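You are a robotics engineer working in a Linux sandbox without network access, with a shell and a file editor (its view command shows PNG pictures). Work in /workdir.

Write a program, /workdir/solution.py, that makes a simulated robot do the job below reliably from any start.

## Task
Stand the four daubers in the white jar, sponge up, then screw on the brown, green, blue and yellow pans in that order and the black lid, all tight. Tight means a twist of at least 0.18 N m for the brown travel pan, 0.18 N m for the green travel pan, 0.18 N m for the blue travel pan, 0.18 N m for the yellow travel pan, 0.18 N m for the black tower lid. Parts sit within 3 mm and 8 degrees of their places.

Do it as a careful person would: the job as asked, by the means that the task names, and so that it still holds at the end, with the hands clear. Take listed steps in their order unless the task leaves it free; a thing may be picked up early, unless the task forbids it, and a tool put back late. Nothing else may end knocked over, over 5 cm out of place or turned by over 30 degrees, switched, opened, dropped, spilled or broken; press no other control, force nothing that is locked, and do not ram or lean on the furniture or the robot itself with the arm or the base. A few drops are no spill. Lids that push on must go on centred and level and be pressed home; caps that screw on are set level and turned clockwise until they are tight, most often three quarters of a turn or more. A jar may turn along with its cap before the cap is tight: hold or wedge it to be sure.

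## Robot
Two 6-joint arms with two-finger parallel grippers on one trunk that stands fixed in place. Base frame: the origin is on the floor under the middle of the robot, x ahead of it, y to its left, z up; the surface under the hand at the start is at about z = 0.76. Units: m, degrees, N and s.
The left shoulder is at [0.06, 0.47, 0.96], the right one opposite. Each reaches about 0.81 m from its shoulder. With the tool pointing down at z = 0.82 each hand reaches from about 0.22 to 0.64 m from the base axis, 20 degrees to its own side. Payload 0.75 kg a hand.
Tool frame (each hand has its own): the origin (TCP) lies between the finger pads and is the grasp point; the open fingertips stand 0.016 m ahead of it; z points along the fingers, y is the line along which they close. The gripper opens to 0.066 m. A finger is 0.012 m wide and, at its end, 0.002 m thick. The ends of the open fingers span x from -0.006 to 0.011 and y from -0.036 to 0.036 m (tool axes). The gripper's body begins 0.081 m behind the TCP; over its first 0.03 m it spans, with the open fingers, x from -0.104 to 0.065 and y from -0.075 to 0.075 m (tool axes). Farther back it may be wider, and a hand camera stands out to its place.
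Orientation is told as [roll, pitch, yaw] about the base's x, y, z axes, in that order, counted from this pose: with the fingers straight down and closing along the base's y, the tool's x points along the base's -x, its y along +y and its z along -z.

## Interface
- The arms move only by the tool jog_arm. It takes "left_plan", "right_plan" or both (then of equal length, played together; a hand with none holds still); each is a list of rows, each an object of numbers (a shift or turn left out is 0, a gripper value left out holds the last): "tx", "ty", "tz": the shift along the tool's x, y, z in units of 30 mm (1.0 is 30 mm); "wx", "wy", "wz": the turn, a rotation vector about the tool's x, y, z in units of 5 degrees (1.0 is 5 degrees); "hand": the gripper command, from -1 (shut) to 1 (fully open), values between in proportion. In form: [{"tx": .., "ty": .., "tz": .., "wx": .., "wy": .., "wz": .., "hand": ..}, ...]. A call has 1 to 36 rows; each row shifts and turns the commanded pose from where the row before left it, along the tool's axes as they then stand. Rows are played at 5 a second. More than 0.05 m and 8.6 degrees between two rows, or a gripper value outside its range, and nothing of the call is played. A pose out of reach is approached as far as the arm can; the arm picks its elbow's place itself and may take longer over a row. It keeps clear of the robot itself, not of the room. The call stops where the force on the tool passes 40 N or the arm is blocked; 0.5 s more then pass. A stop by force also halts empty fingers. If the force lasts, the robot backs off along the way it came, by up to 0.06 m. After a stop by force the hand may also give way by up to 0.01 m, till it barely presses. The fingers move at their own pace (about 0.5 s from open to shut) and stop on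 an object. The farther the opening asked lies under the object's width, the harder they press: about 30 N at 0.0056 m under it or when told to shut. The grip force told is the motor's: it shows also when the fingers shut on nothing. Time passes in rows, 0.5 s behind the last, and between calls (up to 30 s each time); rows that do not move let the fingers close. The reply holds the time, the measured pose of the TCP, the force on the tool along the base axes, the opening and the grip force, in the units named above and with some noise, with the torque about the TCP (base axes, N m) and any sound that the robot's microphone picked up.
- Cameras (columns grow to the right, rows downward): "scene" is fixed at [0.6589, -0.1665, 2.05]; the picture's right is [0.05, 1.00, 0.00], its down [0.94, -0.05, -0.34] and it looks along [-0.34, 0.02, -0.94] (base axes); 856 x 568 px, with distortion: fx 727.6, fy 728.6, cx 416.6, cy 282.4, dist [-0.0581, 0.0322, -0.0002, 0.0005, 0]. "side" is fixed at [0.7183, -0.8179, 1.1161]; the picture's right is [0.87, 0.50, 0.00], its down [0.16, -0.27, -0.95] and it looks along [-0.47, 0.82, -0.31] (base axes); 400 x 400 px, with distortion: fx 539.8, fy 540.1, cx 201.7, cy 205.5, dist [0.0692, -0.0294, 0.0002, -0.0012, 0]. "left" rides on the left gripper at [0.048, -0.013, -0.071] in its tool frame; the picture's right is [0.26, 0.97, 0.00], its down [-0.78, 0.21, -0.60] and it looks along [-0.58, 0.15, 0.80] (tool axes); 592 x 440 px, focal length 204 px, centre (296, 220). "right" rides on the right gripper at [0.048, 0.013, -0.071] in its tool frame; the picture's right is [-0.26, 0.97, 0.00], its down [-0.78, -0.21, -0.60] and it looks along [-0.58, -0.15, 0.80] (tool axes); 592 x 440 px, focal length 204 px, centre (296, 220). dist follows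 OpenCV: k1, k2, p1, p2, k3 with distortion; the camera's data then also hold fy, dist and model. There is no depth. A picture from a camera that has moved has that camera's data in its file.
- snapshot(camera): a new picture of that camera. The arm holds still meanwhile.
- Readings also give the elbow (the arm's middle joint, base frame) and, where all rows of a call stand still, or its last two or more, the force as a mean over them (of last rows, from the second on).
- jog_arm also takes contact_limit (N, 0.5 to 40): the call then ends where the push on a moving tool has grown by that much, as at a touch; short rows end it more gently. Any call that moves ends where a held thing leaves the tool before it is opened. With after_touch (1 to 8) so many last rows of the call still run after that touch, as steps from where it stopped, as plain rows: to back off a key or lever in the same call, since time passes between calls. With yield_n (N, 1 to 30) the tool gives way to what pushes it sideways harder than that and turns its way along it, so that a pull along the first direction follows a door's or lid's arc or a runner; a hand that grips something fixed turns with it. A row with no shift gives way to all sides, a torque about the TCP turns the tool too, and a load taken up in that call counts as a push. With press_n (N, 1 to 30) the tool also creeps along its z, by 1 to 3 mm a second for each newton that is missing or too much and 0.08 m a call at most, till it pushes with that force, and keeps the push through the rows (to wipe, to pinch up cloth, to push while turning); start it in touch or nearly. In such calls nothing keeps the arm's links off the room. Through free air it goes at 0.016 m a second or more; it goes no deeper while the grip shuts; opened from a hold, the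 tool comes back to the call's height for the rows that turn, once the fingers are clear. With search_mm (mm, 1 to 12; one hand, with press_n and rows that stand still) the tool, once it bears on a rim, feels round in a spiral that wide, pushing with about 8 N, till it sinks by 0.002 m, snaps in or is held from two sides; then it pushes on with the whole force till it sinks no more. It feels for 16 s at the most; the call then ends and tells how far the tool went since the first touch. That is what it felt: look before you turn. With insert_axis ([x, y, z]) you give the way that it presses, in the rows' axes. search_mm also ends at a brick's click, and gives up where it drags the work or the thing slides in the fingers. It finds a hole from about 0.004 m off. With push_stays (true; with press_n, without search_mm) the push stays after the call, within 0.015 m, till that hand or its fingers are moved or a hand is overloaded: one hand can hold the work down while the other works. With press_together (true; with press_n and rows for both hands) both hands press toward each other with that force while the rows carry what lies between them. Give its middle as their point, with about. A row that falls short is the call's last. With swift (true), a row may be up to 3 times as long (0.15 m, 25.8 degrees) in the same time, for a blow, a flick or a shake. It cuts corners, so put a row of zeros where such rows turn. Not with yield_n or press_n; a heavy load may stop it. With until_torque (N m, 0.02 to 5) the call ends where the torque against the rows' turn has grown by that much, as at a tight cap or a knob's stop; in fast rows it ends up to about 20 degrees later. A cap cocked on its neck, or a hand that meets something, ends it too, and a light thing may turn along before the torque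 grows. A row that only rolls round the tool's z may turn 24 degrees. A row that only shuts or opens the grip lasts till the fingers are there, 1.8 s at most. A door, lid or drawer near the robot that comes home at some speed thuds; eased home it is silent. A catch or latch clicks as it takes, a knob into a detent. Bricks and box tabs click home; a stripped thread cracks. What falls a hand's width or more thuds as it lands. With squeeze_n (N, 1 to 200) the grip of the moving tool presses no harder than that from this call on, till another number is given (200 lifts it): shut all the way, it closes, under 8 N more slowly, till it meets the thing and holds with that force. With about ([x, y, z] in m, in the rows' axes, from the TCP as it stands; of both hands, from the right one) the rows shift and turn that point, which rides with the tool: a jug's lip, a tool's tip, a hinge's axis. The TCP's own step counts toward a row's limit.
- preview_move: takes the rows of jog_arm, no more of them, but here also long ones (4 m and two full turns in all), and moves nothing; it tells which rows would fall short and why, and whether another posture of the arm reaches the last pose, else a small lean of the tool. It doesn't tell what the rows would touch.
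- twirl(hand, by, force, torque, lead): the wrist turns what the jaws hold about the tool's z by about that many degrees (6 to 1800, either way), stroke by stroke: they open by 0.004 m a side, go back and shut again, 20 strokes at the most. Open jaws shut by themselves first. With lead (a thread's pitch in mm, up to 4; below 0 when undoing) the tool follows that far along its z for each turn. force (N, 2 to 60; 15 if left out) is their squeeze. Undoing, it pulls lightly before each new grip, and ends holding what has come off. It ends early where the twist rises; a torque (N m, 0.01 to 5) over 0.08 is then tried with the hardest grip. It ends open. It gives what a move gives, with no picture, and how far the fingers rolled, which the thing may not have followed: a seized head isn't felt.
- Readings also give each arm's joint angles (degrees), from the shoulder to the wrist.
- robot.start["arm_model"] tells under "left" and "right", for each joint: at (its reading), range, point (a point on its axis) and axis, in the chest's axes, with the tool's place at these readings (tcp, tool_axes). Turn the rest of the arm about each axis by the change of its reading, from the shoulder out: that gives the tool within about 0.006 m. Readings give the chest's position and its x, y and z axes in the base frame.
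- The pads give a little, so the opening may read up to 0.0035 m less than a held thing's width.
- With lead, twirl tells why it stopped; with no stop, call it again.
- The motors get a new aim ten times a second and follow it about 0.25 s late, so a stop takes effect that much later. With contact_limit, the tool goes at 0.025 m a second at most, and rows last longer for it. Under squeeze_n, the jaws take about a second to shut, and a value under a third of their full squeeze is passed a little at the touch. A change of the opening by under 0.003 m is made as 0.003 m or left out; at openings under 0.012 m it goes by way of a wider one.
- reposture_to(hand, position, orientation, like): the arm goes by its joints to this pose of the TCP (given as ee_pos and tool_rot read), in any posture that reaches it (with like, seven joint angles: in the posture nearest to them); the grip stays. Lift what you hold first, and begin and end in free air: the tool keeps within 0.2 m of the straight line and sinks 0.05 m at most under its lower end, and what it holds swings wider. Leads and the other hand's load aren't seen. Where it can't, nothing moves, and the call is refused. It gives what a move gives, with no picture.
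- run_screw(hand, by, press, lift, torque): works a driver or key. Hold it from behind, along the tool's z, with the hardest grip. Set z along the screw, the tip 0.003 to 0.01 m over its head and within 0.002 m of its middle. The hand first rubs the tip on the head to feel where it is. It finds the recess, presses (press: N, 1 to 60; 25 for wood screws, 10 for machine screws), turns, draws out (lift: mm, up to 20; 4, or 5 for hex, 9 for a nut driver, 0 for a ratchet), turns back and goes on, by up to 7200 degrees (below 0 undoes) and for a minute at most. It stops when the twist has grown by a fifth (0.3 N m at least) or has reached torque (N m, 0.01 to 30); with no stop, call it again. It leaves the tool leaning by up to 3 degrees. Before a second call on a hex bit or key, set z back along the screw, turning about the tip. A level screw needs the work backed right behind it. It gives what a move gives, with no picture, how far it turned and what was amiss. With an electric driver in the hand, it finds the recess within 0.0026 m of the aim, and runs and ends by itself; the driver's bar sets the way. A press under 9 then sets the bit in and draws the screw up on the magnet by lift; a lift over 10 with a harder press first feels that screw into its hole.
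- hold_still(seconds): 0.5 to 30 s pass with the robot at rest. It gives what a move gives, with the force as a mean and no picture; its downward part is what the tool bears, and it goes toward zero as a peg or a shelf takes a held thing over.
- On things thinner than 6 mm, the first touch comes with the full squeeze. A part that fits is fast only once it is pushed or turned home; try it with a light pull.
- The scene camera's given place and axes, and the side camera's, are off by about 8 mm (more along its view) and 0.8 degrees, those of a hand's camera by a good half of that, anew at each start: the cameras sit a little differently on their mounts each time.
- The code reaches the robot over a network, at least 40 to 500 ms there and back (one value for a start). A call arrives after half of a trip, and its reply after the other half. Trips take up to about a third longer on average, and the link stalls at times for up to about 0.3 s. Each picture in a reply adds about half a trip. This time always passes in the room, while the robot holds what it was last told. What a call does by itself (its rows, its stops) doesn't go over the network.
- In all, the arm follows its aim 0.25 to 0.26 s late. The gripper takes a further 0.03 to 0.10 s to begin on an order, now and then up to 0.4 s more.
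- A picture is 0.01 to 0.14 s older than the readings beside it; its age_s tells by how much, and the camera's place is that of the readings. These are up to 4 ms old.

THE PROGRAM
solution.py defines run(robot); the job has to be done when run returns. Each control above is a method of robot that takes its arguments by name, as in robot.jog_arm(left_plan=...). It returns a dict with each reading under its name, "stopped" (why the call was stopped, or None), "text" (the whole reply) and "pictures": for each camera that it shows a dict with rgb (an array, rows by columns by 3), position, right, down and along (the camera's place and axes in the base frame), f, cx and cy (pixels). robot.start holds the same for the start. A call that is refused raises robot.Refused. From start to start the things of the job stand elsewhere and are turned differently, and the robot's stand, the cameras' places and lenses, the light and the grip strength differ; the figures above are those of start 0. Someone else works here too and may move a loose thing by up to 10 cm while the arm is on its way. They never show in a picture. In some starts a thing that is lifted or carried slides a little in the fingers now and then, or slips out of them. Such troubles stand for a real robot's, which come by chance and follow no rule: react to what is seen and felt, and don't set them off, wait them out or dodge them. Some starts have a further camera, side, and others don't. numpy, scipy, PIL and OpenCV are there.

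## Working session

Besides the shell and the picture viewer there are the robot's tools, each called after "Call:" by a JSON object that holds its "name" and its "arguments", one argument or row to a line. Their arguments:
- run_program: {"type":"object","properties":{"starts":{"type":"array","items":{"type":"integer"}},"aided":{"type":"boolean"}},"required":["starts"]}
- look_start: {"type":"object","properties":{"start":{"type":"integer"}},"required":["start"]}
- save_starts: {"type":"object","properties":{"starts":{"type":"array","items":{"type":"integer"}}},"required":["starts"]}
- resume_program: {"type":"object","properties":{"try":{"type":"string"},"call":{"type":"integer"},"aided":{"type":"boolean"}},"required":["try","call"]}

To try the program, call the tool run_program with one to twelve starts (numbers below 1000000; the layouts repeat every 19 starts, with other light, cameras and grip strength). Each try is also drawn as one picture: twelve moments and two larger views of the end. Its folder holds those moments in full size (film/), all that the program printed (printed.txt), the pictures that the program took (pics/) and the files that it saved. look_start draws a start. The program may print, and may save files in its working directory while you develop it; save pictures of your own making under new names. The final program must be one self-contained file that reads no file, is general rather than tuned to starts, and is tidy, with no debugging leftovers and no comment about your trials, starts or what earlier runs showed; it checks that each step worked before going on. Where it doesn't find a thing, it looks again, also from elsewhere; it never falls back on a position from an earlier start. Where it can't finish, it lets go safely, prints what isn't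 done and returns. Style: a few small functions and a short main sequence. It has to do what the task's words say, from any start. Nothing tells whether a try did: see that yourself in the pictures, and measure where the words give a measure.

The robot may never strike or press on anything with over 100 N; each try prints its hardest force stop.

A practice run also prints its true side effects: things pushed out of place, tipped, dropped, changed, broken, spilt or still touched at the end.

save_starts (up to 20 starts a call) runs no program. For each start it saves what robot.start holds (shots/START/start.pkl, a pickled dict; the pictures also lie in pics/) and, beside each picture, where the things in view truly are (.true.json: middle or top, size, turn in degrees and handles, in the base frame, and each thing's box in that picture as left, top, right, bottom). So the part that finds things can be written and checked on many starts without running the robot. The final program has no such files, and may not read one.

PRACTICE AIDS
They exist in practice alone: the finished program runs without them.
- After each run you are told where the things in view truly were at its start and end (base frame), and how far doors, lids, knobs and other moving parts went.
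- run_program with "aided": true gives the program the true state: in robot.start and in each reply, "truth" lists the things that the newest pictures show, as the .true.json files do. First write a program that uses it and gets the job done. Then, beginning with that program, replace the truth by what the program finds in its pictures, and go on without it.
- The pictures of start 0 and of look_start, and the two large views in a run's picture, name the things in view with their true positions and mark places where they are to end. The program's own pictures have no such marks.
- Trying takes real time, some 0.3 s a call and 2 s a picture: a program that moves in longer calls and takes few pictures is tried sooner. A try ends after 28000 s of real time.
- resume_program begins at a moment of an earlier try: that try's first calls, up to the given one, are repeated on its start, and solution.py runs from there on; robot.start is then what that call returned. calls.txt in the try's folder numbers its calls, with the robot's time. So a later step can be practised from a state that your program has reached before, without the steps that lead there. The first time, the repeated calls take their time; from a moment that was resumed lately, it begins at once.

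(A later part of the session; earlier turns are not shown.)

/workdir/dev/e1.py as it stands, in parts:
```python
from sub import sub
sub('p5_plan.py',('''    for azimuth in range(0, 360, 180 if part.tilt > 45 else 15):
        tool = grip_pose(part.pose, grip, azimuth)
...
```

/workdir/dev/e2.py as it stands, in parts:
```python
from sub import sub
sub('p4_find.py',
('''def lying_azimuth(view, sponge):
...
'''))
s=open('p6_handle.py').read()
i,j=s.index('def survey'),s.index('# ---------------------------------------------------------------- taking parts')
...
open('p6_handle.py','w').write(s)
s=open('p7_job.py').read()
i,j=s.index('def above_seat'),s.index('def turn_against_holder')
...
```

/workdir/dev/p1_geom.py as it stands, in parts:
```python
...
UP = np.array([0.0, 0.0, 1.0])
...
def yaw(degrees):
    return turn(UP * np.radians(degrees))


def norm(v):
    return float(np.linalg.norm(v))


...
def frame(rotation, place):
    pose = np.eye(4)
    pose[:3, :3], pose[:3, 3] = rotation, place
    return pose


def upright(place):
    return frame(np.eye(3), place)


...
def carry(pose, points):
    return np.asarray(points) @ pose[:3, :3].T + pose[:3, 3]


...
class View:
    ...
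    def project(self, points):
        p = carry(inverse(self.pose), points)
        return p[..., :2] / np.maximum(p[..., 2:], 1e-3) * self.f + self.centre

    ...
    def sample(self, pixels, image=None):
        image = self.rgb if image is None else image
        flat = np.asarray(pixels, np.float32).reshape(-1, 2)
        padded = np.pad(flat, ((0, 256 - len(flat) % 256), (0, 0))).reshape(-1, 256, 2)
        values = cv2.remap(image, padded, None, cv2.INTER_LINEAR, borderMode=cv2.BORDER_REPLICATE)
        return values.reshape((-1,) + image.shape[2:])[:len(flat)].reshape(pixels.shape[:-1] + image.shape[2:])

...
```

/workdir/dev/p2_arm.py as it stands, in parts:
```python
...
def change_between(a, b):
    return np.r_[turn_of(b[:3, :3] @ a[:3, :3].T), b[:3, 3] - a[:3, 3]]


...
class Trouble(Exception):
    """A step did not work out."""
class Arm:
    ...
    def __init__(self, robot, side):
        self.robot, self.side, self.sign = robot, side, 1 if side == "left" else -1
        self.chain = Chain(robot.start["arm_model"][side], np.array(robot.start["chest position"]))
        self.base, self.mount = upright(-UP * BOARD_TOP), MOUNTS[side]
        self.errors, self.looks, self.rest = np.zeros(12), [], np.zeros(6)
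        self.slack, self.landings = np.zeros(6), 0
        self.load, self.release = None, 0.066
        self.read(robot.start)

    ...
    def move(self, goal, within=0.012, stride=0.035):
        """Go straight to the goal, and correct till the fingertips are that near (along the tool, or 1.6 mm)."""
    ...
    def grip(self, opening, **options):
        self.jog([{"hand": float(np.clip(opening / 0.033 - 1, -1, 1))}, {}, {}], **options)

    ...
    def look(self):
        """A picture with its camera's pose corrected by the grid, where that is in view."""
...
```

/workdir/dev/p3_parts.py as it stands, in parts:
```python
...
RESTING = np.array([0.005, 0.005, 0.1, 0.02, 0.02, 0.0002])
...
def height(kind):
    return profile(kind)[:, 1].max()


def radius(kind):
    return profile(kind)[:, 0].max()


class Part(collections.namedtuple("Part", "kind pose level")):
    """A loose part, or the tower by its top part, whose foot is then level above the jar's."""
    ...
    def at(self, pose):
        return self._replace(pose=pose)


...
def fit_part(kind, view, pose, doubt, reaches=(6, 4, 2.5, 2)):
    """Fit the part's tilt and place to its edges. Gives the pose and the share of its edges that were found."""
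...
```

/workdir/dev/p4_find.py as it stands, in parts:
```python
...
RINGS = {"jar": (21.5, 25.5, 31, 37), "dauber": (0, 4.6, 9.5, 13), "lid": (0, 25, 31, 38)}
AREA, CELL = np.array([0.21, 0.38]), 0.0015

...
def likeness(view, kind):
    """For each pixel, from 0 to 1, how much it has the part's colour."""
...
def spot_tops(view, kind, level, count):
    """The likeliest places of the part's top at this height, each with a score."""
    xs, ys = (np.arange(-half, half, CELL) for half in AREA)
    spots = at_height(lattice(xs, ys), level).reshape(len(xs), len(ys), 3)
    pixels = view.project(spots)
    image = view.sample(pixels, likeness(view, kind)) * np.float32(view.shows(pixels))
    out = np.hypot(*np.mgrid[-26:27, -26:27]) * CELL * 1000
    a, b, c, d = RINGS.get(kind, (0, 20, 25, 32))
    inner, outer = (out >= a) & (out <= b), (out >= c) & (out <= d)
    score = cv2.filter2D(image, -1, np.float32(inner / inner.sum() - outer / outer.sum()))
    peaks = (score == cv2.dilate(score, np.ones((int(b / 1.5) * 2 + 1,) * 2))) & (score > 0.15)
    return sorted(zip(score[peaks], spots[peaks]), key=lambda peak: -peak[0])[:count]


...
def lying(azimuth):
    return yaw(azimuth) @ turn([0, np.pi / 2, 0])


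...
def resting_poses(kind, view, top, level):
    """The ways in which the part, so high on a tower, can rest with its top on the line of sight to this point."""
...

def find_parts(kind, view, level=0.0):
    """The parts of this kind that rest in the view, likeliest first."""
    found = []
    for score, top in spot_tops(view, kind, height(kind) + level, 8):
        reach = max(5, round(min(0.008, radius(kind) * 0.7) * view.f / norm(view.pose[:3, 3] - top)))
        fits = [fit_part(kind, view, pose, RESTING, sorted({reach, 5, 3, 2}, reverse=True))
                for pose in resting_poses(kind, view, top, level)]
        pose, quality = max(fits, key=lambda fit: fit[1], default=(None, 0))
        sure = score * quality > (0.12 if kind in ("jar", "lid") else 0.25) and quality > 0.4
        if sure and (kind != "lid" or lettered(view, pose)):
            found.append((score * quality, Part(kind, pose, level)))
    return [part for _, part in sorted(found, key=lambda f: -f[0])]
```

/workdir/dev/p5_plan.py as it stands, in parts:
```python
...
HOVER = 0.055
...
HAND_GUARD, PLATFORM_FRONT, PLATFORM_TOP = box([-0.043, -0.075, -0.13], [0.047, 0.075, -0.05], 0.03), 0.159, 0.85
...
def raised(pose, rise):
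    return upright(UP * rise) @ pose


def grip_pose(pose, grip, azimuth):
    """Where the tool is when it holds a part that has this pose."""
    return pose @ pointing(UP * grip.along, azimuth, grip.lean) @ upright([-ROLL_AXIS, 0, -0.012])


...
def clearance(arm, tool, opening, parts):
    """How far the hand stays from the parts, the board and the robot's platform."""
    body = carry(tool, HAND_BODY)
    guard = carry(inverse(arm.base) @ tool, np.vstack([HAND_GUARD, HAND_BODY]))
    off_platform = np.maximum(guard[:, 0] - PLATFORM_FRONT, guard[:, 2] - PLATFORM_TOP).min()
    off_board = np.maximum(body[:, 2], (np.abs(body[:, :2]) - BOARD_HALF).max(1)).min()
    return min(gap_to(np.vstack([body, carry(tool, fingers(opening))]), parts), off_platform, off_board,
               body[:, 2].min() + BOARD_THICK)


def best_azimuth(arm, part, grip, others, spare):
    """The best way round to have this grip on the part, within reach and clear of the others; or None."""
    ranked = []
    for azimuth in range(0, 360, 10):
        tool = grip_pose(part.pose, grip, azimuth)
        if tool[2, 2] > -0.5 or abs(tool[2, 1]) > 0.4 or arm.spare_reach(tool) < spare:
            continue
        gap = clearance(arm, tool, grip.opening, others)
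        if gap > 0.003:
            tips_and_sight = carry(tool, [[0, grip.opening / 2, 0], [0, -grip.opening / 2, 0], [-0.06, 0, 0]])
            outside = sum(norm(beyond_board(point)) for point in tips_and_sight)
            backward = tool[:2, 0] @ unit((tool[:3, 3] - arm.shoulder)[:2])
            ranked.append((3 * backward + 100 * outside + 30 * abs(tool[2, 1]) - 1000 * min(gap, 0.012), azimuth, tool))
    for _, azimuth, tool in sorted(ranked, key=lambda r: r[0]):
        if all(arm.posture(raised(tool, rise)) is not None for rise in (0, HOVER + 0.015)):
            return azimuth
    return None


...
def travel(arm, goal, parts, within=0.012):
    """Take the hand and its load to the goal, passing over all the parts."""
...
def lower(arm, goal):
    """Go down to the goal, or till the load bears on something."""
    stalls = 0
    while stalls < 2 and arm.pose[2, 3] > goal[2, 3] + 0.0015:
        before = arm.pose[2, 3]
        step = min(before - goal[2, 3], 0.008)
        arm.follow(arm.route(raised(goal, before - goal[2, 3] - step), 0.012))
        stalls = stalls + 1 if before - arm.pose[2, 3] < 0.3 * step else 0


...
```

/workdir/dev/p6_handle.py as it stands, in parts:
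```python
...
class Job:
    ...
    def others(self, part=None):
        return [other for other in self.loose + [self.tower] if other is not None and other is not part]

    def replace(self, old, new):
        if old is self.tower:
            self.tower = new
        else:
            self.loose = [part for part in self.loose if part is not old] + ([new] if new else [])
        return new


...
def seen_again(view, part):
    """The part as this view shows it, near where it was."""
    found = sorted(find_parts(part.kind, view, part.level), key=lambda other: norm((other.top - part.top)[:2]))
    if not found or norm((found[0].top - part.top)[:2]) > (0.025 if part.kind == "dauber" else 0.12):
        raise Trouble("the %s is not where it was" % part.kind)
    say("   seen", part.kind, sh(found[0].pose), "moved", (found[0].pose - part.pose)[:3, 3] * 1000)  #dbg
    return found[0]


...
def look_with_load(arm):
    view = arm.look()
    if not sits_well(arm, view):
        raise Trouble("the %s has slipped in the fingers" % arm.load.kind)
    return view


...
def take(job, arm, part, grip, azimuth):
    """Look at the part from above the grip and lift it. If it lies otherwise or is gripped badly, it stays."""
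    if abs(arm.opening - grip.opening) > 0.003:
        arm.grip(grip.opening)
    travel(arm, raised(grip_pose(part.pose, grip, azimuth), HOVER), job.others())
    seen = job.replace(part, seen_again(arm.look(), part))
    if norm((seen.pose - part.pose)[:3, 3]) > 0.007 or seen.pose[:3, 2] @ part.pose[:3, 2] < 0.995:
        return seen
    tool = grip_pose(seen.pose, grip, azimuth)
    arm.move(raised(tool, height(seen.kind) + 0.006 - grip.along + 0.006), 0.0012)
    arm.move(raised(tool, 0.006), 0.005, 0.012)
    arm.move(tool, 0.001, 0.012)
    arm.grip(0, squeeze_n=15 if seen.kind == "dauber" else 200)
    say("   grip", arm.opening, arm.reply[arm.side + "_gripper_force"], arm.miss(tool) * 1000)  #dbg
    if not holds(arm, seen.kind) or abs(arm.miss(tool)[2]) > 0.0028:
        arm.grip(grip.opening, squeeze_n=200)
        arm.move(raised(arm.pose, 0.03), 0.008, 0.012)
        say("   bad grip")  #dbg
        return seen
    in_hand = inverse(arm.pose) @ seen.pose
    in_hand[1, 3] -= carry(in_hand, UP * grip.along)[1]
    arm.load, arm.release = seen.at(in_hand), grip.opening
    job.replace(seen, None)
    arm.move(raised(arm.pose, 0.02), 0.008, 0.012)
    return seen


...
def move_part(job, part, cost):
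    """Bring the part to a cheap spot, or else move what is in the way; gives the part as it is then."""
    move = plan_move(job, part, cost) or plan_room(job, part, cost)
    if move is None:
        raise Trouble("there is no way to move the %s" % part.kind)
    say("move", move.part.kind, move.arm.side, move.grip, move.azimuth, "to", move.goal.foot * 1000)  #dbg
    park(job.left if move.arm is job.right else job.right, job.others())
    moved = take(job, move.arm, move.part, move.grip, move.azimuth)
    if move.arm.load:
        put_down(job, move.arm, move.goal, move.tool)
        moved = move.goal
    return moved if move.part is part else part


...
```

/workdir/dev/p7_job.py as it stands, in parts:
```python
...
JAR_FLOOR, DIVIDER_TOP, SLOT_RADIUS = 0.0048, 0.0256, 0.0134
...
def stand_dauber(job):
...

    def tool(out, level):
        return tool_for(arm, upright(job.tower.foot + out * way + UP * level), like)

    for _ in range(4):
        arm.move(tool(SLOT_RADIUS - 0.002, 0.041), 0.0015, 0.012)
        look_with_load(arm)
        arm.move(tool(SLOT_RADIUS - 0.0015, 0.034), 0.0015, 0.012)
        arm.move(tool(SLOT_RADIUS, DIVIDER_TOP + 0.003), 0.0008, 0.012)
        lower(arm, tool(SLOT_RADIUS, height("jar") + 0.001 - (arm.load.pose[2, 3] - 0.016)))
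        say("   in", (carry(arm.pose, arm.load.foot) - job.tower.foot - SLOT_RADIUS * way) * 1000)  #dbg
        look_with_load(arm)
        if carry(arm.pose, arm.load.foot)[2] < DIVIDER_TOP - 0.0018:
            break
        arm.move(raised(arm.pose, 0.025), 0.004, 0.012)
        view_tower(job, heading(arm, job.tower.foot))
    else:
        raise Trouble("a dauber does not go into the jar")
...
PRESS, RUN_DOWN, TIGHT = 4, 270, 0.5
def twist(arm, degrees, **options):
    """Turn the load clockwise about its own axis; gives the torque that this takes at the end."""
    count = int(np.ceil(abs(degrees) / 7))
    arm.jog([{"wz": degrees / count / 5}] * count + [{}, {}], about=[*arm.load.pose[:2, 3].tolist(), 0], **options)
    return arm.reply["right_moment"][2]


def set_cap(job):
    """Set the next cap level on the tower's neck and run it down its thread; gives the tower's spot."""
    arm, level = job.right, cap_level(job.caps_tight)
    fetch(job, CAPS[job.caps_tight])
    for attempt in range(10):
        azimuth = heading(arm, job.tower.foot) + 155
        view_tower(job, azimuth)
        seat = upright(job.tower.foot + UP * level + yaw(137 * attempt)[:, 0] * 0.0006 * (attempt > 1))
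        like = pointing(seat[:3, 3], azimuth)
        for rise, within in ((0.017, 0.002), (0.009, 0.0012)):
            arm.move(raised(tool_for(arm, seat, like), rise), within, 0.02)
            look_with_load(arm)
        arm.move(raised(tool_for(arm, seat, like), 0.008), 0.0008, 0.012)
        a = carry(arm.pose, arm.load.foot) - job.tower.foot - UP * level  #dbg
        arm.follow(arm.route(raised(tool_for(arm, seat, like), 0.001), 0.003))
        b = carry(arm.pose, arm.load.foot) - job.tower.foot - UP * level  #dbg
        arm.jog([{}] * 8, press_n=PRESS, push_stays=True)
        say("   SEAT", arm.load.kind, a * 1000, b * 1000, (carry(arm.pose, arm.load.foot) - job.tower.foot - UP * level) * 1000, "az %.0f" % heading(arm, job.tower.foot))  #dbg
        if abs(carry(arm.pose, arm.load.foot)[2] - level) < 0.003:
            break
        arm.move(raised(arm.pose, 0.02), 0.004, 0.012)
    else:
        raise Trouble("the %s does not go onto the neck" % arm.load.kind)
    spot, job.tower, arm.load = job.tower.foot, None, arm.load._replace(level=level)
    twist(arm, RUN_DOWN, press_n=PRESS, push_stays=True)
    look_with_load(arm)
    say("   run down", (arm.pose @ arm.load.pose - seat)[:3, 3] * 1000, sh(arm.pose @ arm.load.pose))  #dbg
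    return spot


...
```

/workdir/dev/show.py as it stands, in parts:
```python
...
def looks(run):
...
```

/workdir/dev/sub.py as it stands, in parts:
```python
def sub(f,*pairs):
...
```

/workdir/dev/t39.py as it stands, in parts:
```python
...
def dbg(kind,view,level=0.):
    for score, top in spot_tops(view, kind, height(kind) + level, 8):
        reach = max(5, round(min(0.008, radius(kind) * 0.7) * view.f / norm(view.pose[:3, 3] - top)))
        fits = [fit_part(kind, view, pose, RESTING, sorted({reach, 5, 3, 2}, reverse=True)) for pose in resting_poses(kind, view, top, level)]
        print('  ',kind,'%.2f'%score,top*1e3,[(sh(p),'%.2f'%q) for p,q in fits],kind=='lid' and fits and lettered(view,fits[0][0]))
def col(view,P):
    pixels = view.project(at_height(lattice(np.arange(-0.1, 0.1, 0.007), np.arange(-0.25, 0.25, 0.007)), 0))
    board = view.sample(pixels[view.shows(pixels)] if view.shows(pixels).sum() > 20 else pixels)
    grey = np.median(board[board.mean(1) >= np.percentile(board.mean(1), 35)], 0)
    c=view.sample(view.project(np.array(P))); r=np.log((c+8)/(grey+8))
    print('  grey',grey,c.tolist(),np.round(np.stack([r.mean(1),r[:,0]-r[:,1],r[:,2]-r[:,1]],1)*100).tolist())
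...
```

```bash
cd /workdir/dev; cat > e3.py <<'EOF'
from sub import sub
sub('p2_arm.py',('self.load, self.release = None, 0.066','self.load, self.release, self.failed_grips = None, 0.066, []'))
sub('p5_plan.py',
('''    off_platform = np.maximum(guard[:, 0] - PLATFORM_FRONT, guard[:, 2] - PLATFORM_TOP).min()
''','''    front = PLATFORM_FRONT + 0.03 * norm(tool[:2, 2])
    off_platform = np.maximum(guard[:, 0] - front, guard[:, 2] - PLATFORM_TOP).min()
'''),
('''        gap = clearance(arm, tool, grip.opening, others)
        if gap > 0.003:
''','''        gap = clearance(arm, tool, grip.opening, others)
        if gap > 0.003 and all(norm(change_between(failed, tool) * np.repeat([2, 60], 3)) > 1 for failed in arm.failed_grips):
'''),
('''raised(goal, before - goal[2, 3] - step), 0.012))''','''raised(goal, before - goal[2, 3] - step), 0.004))'''))
sub('p4_find.py',
('''    grey = np.median(board[board.mean(1) >= np.percentile(board.mean(1), 35)], 0)
''','''    colourful = np.ptp(np.log(board + 8), axis=1)
    board = board[colourful <= max(0.25, np.percentile(colourful, 20))]
    grey = np.median(board[board.mean(1) >= np.percentile(board.mean(1), 35)], 0)
'''),
('''def find_parts(kind, view, level=0.0):
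''','''def fit_resting(kind, view, pose):
    reach = max(5, round(min(0.008, radius(kind) * 0.7) * view.f / norm((view.pose - pose)[:3, 3])))
    return fit_part(kind, view, pose, RESTING, sorted({reach, 5, 3, 2}, reverse=True))


def still_there(view, part):
    """The part, fitted anew, if the view shows it within a few millimetres of its place; else None."""
    pose, quality = fit_resting(part.kind, view, part.pose)
    ring = np.array([yaw(degrees)[:, 0] for degrees in range(0, 360, 20)]) * np.mean(RINGS.get(part.kind, PAN_RINGS)[:2])
    colour = view.sample(view.project(carry(pose, ring / 1000 + UP * (height(part.kind) - 0.002))), likeness(view, part.kind))
    say("   still", part.kind, "q %.2f colour %.2f" % (quality, colour.mean()), (pose - part.pose)[:3, 3] * 1000)  #dbg
    sure = quality > 0.45 and colour.mean() > 0.25 and norm((pose - part.pose)[:3, 3]) < 0.006
    return part.at(pose) if sure else None


def find_parts(kind, view, level=0.0):
'''),
('''        reach = max(5, round(min(0.008, radius(kind) * 0.7) * view.f / norm(view.pose[:3, 3] - top)))
        fits = [fit_part(kind, view, pose, RESTING, sorted({reach, 5, 3, 2}, reverse=True))
                for pose in resting_poses(kind, view, top, level)]
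''','''        fits = [fit_resting(kind, view, pose) for pose in resting_poses(kind, view, top, level)]
'''),
('RINGS.get(kind, (0, 20, 25, 32))','RINGS.get(kind, PAN_RINGS)'),
('AREA, CELL =','PAN_RINGS = (0, 20, 25, 32)\nAREA, CELL ='))
sub('p6_handle.py',
('''    found = sorted(find_parts(part.kind, view, part.level), key=lambda other: norm((other.top - part.top)[:2]))
    if not found or norm((found[0].top - part.top)[:2]) > (0.025 if part.kind == "dauber" else 0.12):
        raise Trouble("the %s is not where it was" % part.kind)
    say("   seen", part.kind, sh(found[0].pose), "moved", (found[0].pose - part.pose)[:3, 3] * 1000)  #dbg
    return found[0]
''','''    near = [other for other in find_parts(part.kind, view, part.level)
            if norm((other.top - part.top)[:2]) < (0.025 if part.kind == "dauber" else 0.12)]
    seen = near[0] if near else still_there(view, part)
    if seen is None:
        raise Trouble("the %s is not where it was" % part.kind)
    say("   seen", part.kind, sh(seen.pose), "moved", (seen.pose - part.pose)[:3, 3] * 1000)  #dbg
    return seen
'''),
('''    travel(arm, raised(grip_pose(part.pose, grip, azimuth), HOVER), job.others())
    seen = job.replace(part, seen_again(arm.look(), part))
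    if norm((seen.pose - part.pose)[:3, 3]) > 0.007 or seen.pose[:3, 2] @ part.pose[:3, 2] < 0.995:
        return seen
    tool = grip_pose(seen.pose, grip, azimuth)
    arm.move(raised(tool, height(seen.kind) + 0.006 - grip.along + 0.006), 0.0012)
    arm.move(raised(tool, 0.006), 0.005, 0.012)
    arm.move(tool, 0.001, 0.012)
''','''    tool = grip_pose(part.pose, grip, azimuth)
    try:
        travel(arm, raised(tool, HOVER), job.others())
        seen = job.replace(part, seen_again(arm.look(), part))
        if norm((seen.pose - part.pose)[:3, 3]) > 0.007 or seen.pose[:3, 2] @ part.pose[:3, 2] < 0.995:
            return seen
        tool = grip_pose(seen.pose, grip, azimuth)
        arm.move(raised(tool, height(seen.kind) + 0.012 - grip.along), 0.0012)
        arm.move(raised(tool, 0.006), 0.005, 0.012)
        arm.move(tool, 0.001, 0.012)
    except Trouble:
        arm.failed_grips.append(tool)
        raise
'''),
('''    if move is None:
        raise Trouble''','''    if move is None:
        job.left.failed_grips, job.right.failed_grips = [], []
        raise Trouble'''))
sub('p7_job.py',
('''        arm.move(tool(SLOT_RADIUS, DIVIDER_TOP + 0.003), 0.0008, 0.012)
        lower(arm, tool(SLOT_RADIUS, height("jar")''','''        arm.move(tool(SLOT_RADIUS + 0.001, DIVIDER_TOP + 0.005), 0.001, 0.012)
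        lower(arm, tool(SLOT_RADIUS + 0.001, height("jar")'''),
('''        if abs(carry(arm.pose, arm.load.foot)[2] - level) < 0.003:
            break
        arm.move(raised(arm.pose, 0.02), 0.004, 0.012)
    else:
        raise Trouble("the %s does not go onto the neck" % arm.load.kind)
    spot, job.tower, arm.load = job.tower.foot, None, arm.load._replace(level=level)
    twist(arm, RUN_DOWN, press_n=PRESS, push_stays=True)
    look_with_load(arm)
    say("   run down", (arm.pose @ arm.load.pose - seat)[:3, 3] * 1000, sh(arm.pose @ arm.load.pose))  #dbg
    return spot
''','''        if abs(carry(arm.pose, arm.load.foot)[2] - level) < 0.0036:
            twist(arm, RUN_DOWN, press_n=PRESS, push_stays=True)
            look_with_load(arm)
            say("   run down", (arm.pose @ arm.load.pose - seat)[:3, 3] * 1000, sh(arm.pose @ arm.load.pose))  #dbg
        if abs(carry(arm.pose, arm.load.foot)[2] - level) < 0.0028:
            spot, job.tower, arm.load = job.tower.foot, None, arm.load._replace(level=level)
            return spot
        arm.move(raised(arm.pose, 0.02), 0.004, 0.012)
    raise Trouble("the %s does not go onto the neck" % arm.load.kind)
'''))
EOF
python e3.py; grep -h "run down" ../runs/032*/dbg.txt | cut -c1-40 | tr '\n' ' '; cat > t44.py <<'EOF'
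from t39 import *
V=looks('032_start12'); print(still_there(V[89],Part('lid',upright([.101,.059,0]),0.)) is not None); print(still_there(V[89],Part('lid',upright([.04,.059,0]),0.)) is not None)
V=looks('032_start6'); dbg('dauber',V[9]); print(still_there(V[9],Part('dauber',frame(lying(181),[-.117,-.068,.001]),0.)) is not None)
EOF
python t44.py; python t36.py > /tmp/t36.txt & python bench.py 032_start6 032_start12 032_start3 032_start14 | cut -c1-100; wait; grep -c . /tmp/t36.txt; grep TROUBLE /tmp/t36.txt; grep "90 " /tmp/t36.txt
```

```text
   run down [4.2 3.2 0.2] [ 12.  -18.4      run down [4.6 0.9 0.4] [ 12.8 -20.5      run down [5.9 0.6 0.3] [ 13.5 -21.7      run down [5.1 2.4 0.5] [ 12.1 -20.6      run down [3.3 2.6 0.3] [ 10.3 -20.4      run down [4.8 4.3 0.4] [-40.4 -11.7      run down [4.1 3.7 0.3] [-43.4 -12.1      run down [-0.2  7.8  0.8] [-48.8  -7.    run down [4.7 3.4 0.5] [-44.  -12.       run down [5.9 2.4 3.2] [-38.3 -57.4      run down [6.  1.5 0.6] [-37.9 -57.3      run down [5.7 3.4 0.6] [-37.  -54.       run down [4.6 2.  0.3] [-37.4 -54.       run down [5.2 0.  0.8] [-36.5 -54.7      still lid q 0.72 colour 0.40 [ 0.2 -0.1  0.1]
True
   still lid q 0.47 colour 0.01 [-2.   1.7 -0. ]
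False
   dauber 0.52 [-130.5  -74.    28. ] [('[-132.4  -70.3   -6. ] tilt [0. 0.]', '0.43'), ('[-117.3  -67.2    1.3] tilt [-57.2  -3. ]', '0.64'), ('[-117.3  -67.8    1.3] tilt [-57.3  -1.2]', '0.67'), ('[-118.1  -62.9    1.2] tilt [-55.4 -14.4]', '0.48')] False
   dauber 0.17 [-82.5 -33.5  28. ] [('[-82.8 -31.8   0. ] tilt [-0.  0.]', '0.23')] False
   dauber 0.16 [-151.5  155.5   28. ] [('[-158.5  181.5   -6. ] tilt [ 0. -0.]', '0.19'), ('[-187.9  218.2    1.2] tilt [ 56.2 -11. ]', '0.05'), ('[-184.6  219.9    1.2] tilt [ 52.7 -22.4]', '0.11'), ('[-187.9  212.3    1.2] tilt [57.3 -2.2]', '0.13')] False
   still dauber q 0.67 colour 0.77 [-0.4  0.3  0. ]
True
032_start6 13 lid MISS [  -2.7 -270.     5. ] 10 999
032_start6 19 scene dauber POSE [-131.2  -68.7    1. ] 90
032_start12 89 lid MISS [101.  59.   7.] 0 999
032_start12 91 lid MISS [101.  59.   7.] 0 999
032_start12 95 lid MISS [101.  59.   7.] 0 999
032_start12 97 lid MISS [101.  59.   7.] 0 999
[257, 86]
19
3 9 R0.49 [dau r90 [ -75 -120] R0.41] [dau r-45 [ -75 -120] R0.41] [dau l24 [-75   0] R0.51] [gre l0 [-75  44] R0.55] [yel l12 [-75  29] R0.53] 2s
5 9 R0.47 [dau r90 [  30 -195] R0.41] [dau r45 [  30 -195] R0.41] [dau l0 [-75  74] R0.55] [gre r12 [ -60 -105] R0.40] [yel l0 [-75  74] R0.55] 2s
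6 9 R0.50 [dau r90 [-45 -90] R0.42] [dau r-45 [-45 -90] R0.42] [dau l12 [-30   0] R0.51] [dau l0 [-30  44] R0.55] [dau l0 [-30  44] R0.55] [gre l0 [-30  44] R0.55] 3s
14 9 R0.68 [jar l36 [-45 -30] R0.49] [dau r90 [ 15 -90] R0.49] [dau r45 [ 15 -90] R0.49] [dau r90 [ 15 -90] R0.49] [dau r45 [ 15 -90] R0.49] [dau l24 [-75  14] R0.51] [gre l12 [-75  29] R0.52] [yel l12 [-75  29] R0.52] [lid r24 [  30 -105] R0.49] 4s
```

```bash
cd /workdir/dev; wc -l p*.py; cat build.py; cat p7_job.py
```

```text
  304 p1_geom.py
  289 p2_arm.py
  134 p3_parts.py
  121 p4_find.py
  127 p5_plan.py
  318 p6_handle.py
  267 p7_job.py
 1560 total
"""build.py [final]: concatenate the parts into ../solution.py"""
import sys,glob,re
final=len(sys.argv)>1
out=[]
for f in sorted(glob.glob('/workdir/dev/p[1-9]_*.py')):
    t=open(f).read()
    t=re.sub(r'^from p\d_\w+ import \*\n','',t,flags=re.M)
    t=re.sub(r'^import (copy|itertools|collections).*\n','',t,flags=re.M)
    if final: t=''.join(l for l in t.splitlines(True) if not l.rstrip().endswith('#dbg'))
    out.append(t.strip('\n'))
head=open('/workdir/dev/head.txt').read()
if not final: head+="import sys; sys.path.insert(0,'/workdir/dev')\n"
open('/workdir/solution.py','w').write(head+'\n\n\n'.join(out)+'\n')
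from p6_handle import *

# ---------------------------------------------------------------- a place to build the tower

HOLD_HEIGHT, HOLD_LEVEL = 0.012, 0.092


def holder_azimuth(job, spot):
    return heading(job.left, spot) - 30


def holder_pose(job, place, back):
    """The left hand reaching from the side for the jar's axis at this place, or so far back from there."""
    return pointing(place, holder_azimuth(job, place), 85) @ upright([-ROLL_AXIS, 0, -0.007 - back])


def site_cost(job, spot, limit):
    """How awkward a spot is for the right hand to build at while the left one holds."""
    cost = builder_cost(job, spot)
    if not np.isfinite(cost) or (np.abs(spot[:2]) > BOARD_HALF - 0.032).any():
        return np.inf
    spare = job.left.spare_reach(holder_pose(job, at_height(spot[:2], HOLD_LEVEL), 0))
    cost += 3 * max(0.09 - spare, 0)
    return cost if cost < limit else np.inf


def well_placed(job):
    tower = job.tower
    return np.isfinite(site_cost(job, tower.foot, 0.105)) and gap_to(tower.foot[None], job.loose) > radius("jar") + 0.008


def view_tower(job, azimuth):
    """Find the tower anew, with the right hand's camera straight above it."""
    arm = job.right
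    for _ in range(3):
        before = job.tower
        travel(arm, pointing(before.top + yaw(azimuth)[:, 0] * 0.045 + UP * 0.062, azimuth), job.others())
        view = look_with_load(arm) if arm.load else arm.look()
        job.tower = seen_again(view, before)
        if norm(job.tower.foot - before.foot) < 0.012:
            return view
        if not well_placed(job):
            break
    raise Trouble("the jar has been moved")


# ---------------------------------------------------------------- the daubers

JAR_FLOOR, DIVIDER_TOP, SLOT_RADIUS = 0.0048, 0.0256, 0.0134


def empty_slots(job):
    """The directions from the jar's middle to its empty compartments."""
    view = view_tower(job, heading(job.right, job.tower.foot))
    angle, clear = divider_angle(view, job.tower.pose)
    if clear < 0.1:
        raise Trouble("the jar's compartments cannot be made out")
    ways = [yaw(angle + 45 + 90 * i)[:, 0] for i in range(4)]
    patch = at_height(lattice(*[np.linspace(-0.003, 0.003, 5)] * 2), JAR_FLOOR + height("dauber"))
    rim = np.array([yaw(degrees)[:, 0] for degrees in range(0, 360, 10)]) * 0.0232 + UP * height("jar")

    def brightness(points):
        return np.median(view.sample(view.project(carry(job.tower.pose, points)))[:, 1])

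    say("   slots", angle, "%.2f" % clear, [int(100 * brightness(patch + SLOT_RADIUS * way) / brightness(rim)) for way in ways])  #dbg
    empty = [way for way in ways if brightness(patch + SLOT_RADIUS * way) < 0.45 * brightness(rim)]
    job.daubers_in = 4 - len(empty)
    return empty


def stand_dauber(job):
    arm = job.right
    if all(part.kind != "dauber" for part in job.loose) and not empty_slots(job):
        return
    fetch(job, "dauber")
    like = pointing(job.tower.foot, heading(arm, job.tower.foot))
    empty = empty_slots(job)
    if not empty:
        raise Trouble("the jar is full")
    way = min(empty, key=lambda way: way @ like[:3, 0])

    def tool(out, level):
        return tool_for(arm, upright(job.tower.foot + out * way + UP * level), like)

    for _ in range(4):
        arm.move(tool(SLOT_RADIUS - 0.002, 0.041), 0.0015, 0.012)
        look_with_load(arm)
        arm.move(tool(SLOT_RADIUS - 0.0015, 0.034), 0.0015, 0.012)
        arm.move(tool(SLOT_RADIUS + 0.001, DIVIDER_TOP + 0.005), 0.001, 0.012)
        lower(arm, tool(SLOT_RADIUS + 0.001, height("jar") + 0.001 - (arm.load.pose[2, 3] - 0.016)))
        say("   in", (carry(arm.pose, arm.load.foot) - job.tower.foot - SLOT_RADIUS * way) * 1000)  #dbg
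        look_with_load(arm)
        if carry(arm.pose, arm.load.foot)[2] < DIVIDER_TOP - 0.0018:
            break
        arm.move(raised(arm.pose, 0.025), 0.004, 0.012)
        view_tower(job, heading(arm, job.tower.foot))
    else:
        raise Trouble("a dauber does not go into the jar")
    arm.release = 0.021
    let_go(arm)
    if len(empty_slots(job)) >= len(empty):
        raise Trouble("a dauber is not in the jar")


# ---------------------------------------------------------------- the pans and the lid

PRESS, RUN_DOWN, TIGHT = 4, 270, 0.5


def twist(arm, degrees, **options):
    """Turn the load clockwise about its own axis; gives the torque that this takes at the end."""
    count = int(np.ceil(abs(degrees) / 7))
    arm.jog([{"wz": degrees / count / 5}] * count + [{}, {}], about=[*arm.load.pose[:2, 3].tolist(), 0], **options)
    return arm.reply["right_moment"][2]


def set_cap(job):
    """Set the next cap level on the tower's neck and run it down its thread; gives the tower's spot."""
    arm, level = job.right, cap_level(job.caps_tight)
    fetch(job, CAPS[job.caps_tight])
    for attempt in range(10):
        azimuth = heading(arm, job.tower.foot) + 155
        view_tower(job, azimuth)
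        seat = upright(job.tower.foot + UP * level + yaw(137 * attempt)[:, 0] * 0.0006 * (attempt > 1))
        like = pointing(seat[:3, 3], azimuth)
        for rise, within in ((0.017, 0.002), (0.009, 0.0012)):
            arm.move(raised(tool_for(arm, seat, like), rise), within, 0.02)
            look_with_load(arm)
        arm.move(raised(tool_for(arm, seat, like), 0.008), 0.0008, 0.012)
        a = carry(arm.pose, arm.load.foot) - job.tower.foot - UP * level  #dbg
        arm.follow(arm.route(raised(tool_for(arm, seat, like), 0.001), 0.003))
        b = carry(arm.pose, arm.load.foot) - job.tower.foot - UP * level  #dbg
        arm.jog([{}] * 8, press_n=PRESS, push_stays=True)
        say("   SEAT", arm.load.kind, a * 1000, b * 1000, (carry(arm.pose, arm.load.foot) - job.tower.foot - UP * level) * 1000, "az %.0f" % heading(arm, job.tower.foot))  #dbg
        if abs(carry(arm.pose, arm.load.foot)[2] - level) < 0.0036:
            twist(arm, RUN_DOWN, press_n=PRESS, push_stays=True)
            look_with_load(arm)
            say("   run down", (arm.pose @ arm.load.pose - seat)[:3, 3] * 1000, sh(arm.pose @ arm.load.pose))  #dbg
        if abs(carry(arm.pose, arm.load.foot)[2] - level) < 0.0028:
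            spot, job.tower, arm.load = job.tower.foot, None, arm.load._replace(level=level)
            return spot
        arm.move(raised(arm.pose, 0.02), 0.004, 0.012)
    raise Trouble("the %s does not go onto the neck" % arm.load.kind)


def turn_against_holder(job):
    """With the jar in the left hand's grip, turn the top cap for one stroke; tells whether it became tight."""
    arm, holder = job.right, job.left
    holder.grip(0, squeeze_n=200)
    if not holds(holder, "jar"):
        raise Trouble("the left hand missed the jar")
    turned, stiff, torque = 0, 0, 0.0
    while torque < TIGHT and stiff < 22 and turned < 52:
        step = 5 if torque < 0.2 else 3 if torque < 0.3 else 1.25
        turned, torque = turned + step, twist(arm, step)
        stiff += step * (torque > 0.33)
        say(" %g:%.2f/%.2f" % (turned, torque, arm.reply["left_moment"][2]), end="")  #dbg
    say("")  #dbg
    holder.grip(0.066)
    return (torque >= TIGHT or stiff >= 22) and holds(arm, arm.load.kind)


def tighten(job, spot):
    """Lift the tower by its top cap, have the left hand hold the jar, turn the cap tight and set the tower back."""
    arm, holder = job.right, job.left
    standing = arm.load.at(upright(spot + UP * arm.load.level))
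    like = grip_pose(standing.pose, grip_for(standing), holder_azimuth(job, spot) + 40)
    travel(holder, holder_pose(job, spot + UP * HOLD_LEVEL, 0.13), job.others())
    holder.look()
    arm.move(raised(arm.pose, 0.02), 0.008, 0.012)
    tight = False
    try:
        for _ in range(8):
            arm.move(raised(tool_for(arm, standing.pose, like), HOLD_LEVEL - HOLD_HEIGHT), 0.003)
            look_with_load(arm)
            place = carry(arm.pose @ arm.load.pose, UP * (HOLD_HEIGHT - arm.load.level))
            if norm(holder.pose[:3, 3] - place) > 0.05:
                holder.move(holder_pose(job, place, 0.05), 0.003)
                holder.look()
            holder.move(holder_pose(job, place, 0), 0.002, 0.012)
            tight = turn_against_holder(job)
            if tight:
                break
    finally:
        if holder.opening < 0.06:
            holder.grip(0.066)
        holder.move(holder.pose @ upright([0, 0, -0.12]))
    put_down(job, arm, standing, grip_pose(standing.pose, grip_for(standing), holder_azimuth(job, spot) + 20))
    if not tight:
        raise Trouble("the %s does not get tight" % standing.kind)
    view = view_tower(job, holder_azimuth(job, spot) + 20)
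    pose, quality = fit_part(job.tower.kind, view, job.tower.pose, FREE)
    say("   tower", sh(pose), "level", job.tower.level * 1000, "q %.2f" % quality)  #dbg
    if abs(pose[2, 3] - job.tower.level) > 0.003 or job.tower.at(pose).tilt > 7:
        raise Trouble("the %s does not sit flush" % standing.kind)
    job.caps_tight += 1


def retake_cap(job):
    """Take the tower by a top cap that is on but not yet tight."""
    azimuth = upright_grip(job, job.tower, job.loose)
    if azimuth is None:
        raise Trouble("the tower cannot be gripped")
    tower = take(job, job.right, job.tower, grip_for(job.tower), azimuth)
    if not job.right.load:
        raise Trouble("the tower has been moved")
    return tower.foot


# ---------------------------------------------------------------- the job

def recover(job):
    """Put down what a hand still holds, and let go."""
    for arm in (job.left, job.right):
        load = arm.load
        try:
            if load and holds(arm, load.kind):
                for spot in free_spots(job, load.at(arm.pose @ load.pose), lambda spot: 0):
                    goal = load.at(upright(spot + UP * load.level))
                    like = tool_for(arm, goal.pose, arm.pose)
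                    if arm.posture(like) is not None and clearance(arm, like, arm.release, job.others()) > 0.003:
                        put_down(job, arm, goal, like, load.level + 0.002)
                        break
        except Trouble as trouble:
            print("While putting down:", trouble)
        if arm.load or arm.opening < 0.06:
            try:
                let_go(arm)
            except Trouble as trouble:
                print("While letting go:", trouble)


def next_step(job):
    if not well_placed(job):
        move_part(job, job.tower, lambda spot: site_cost(job, spot, 0.08))
    elif job.daubers_in < 4:
        stand_dauber(job)
    else:
        tighten(job, retake_cap(job) if job.tower.kind == CAPS[job.caps_tight] else set_cap(job))


def run(robot):
    from logrobot import Log; robot = Log(robot)  #dbg
    job, troubles, in_a_row = Job(robot), 0, 0
    import os; os.path.exists('/workdir/dev/hook.py') and exec(open('/workdir/dev/hook.py').read())  #dbg
    for _ in range(60):
        try:
            if job.scene_pose is None:
                get_ready(job)
            survey(job, closely=in_a_row % 3 == 2)
            if job.caps_tight == len(CAPS):
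                print("The daubers are in the jar, and the pans and the lid are on and tight.")
                say("DONE troubles", troubles, "calls", robot.n)  #dbg
                return
            say("== step", job.daubers_in, job.caps_tight, "call", robot.n, "pic", robot.pics)  #dbg
            next_step(job)
            in_a_row = 0
        except Trouble as trouble:
            print("Trouble:", trouble)
            say("TROUBLE", trouble, "at call", robot.n, "pic", robot.pics)  #dbg
            recover(job)
            troubles, in_a_row = troubles + 1, in_a_row + 1
            if troubles > 15:
                break
            if troubles > 7 or in_a_row > 3: break  #dbg
    print("Not done: %d daubers are not in the jar; not on and tight: %s."
          % (4 - job.daubers_in, ", ".join(CAPS[job.caps_tight:])))
```

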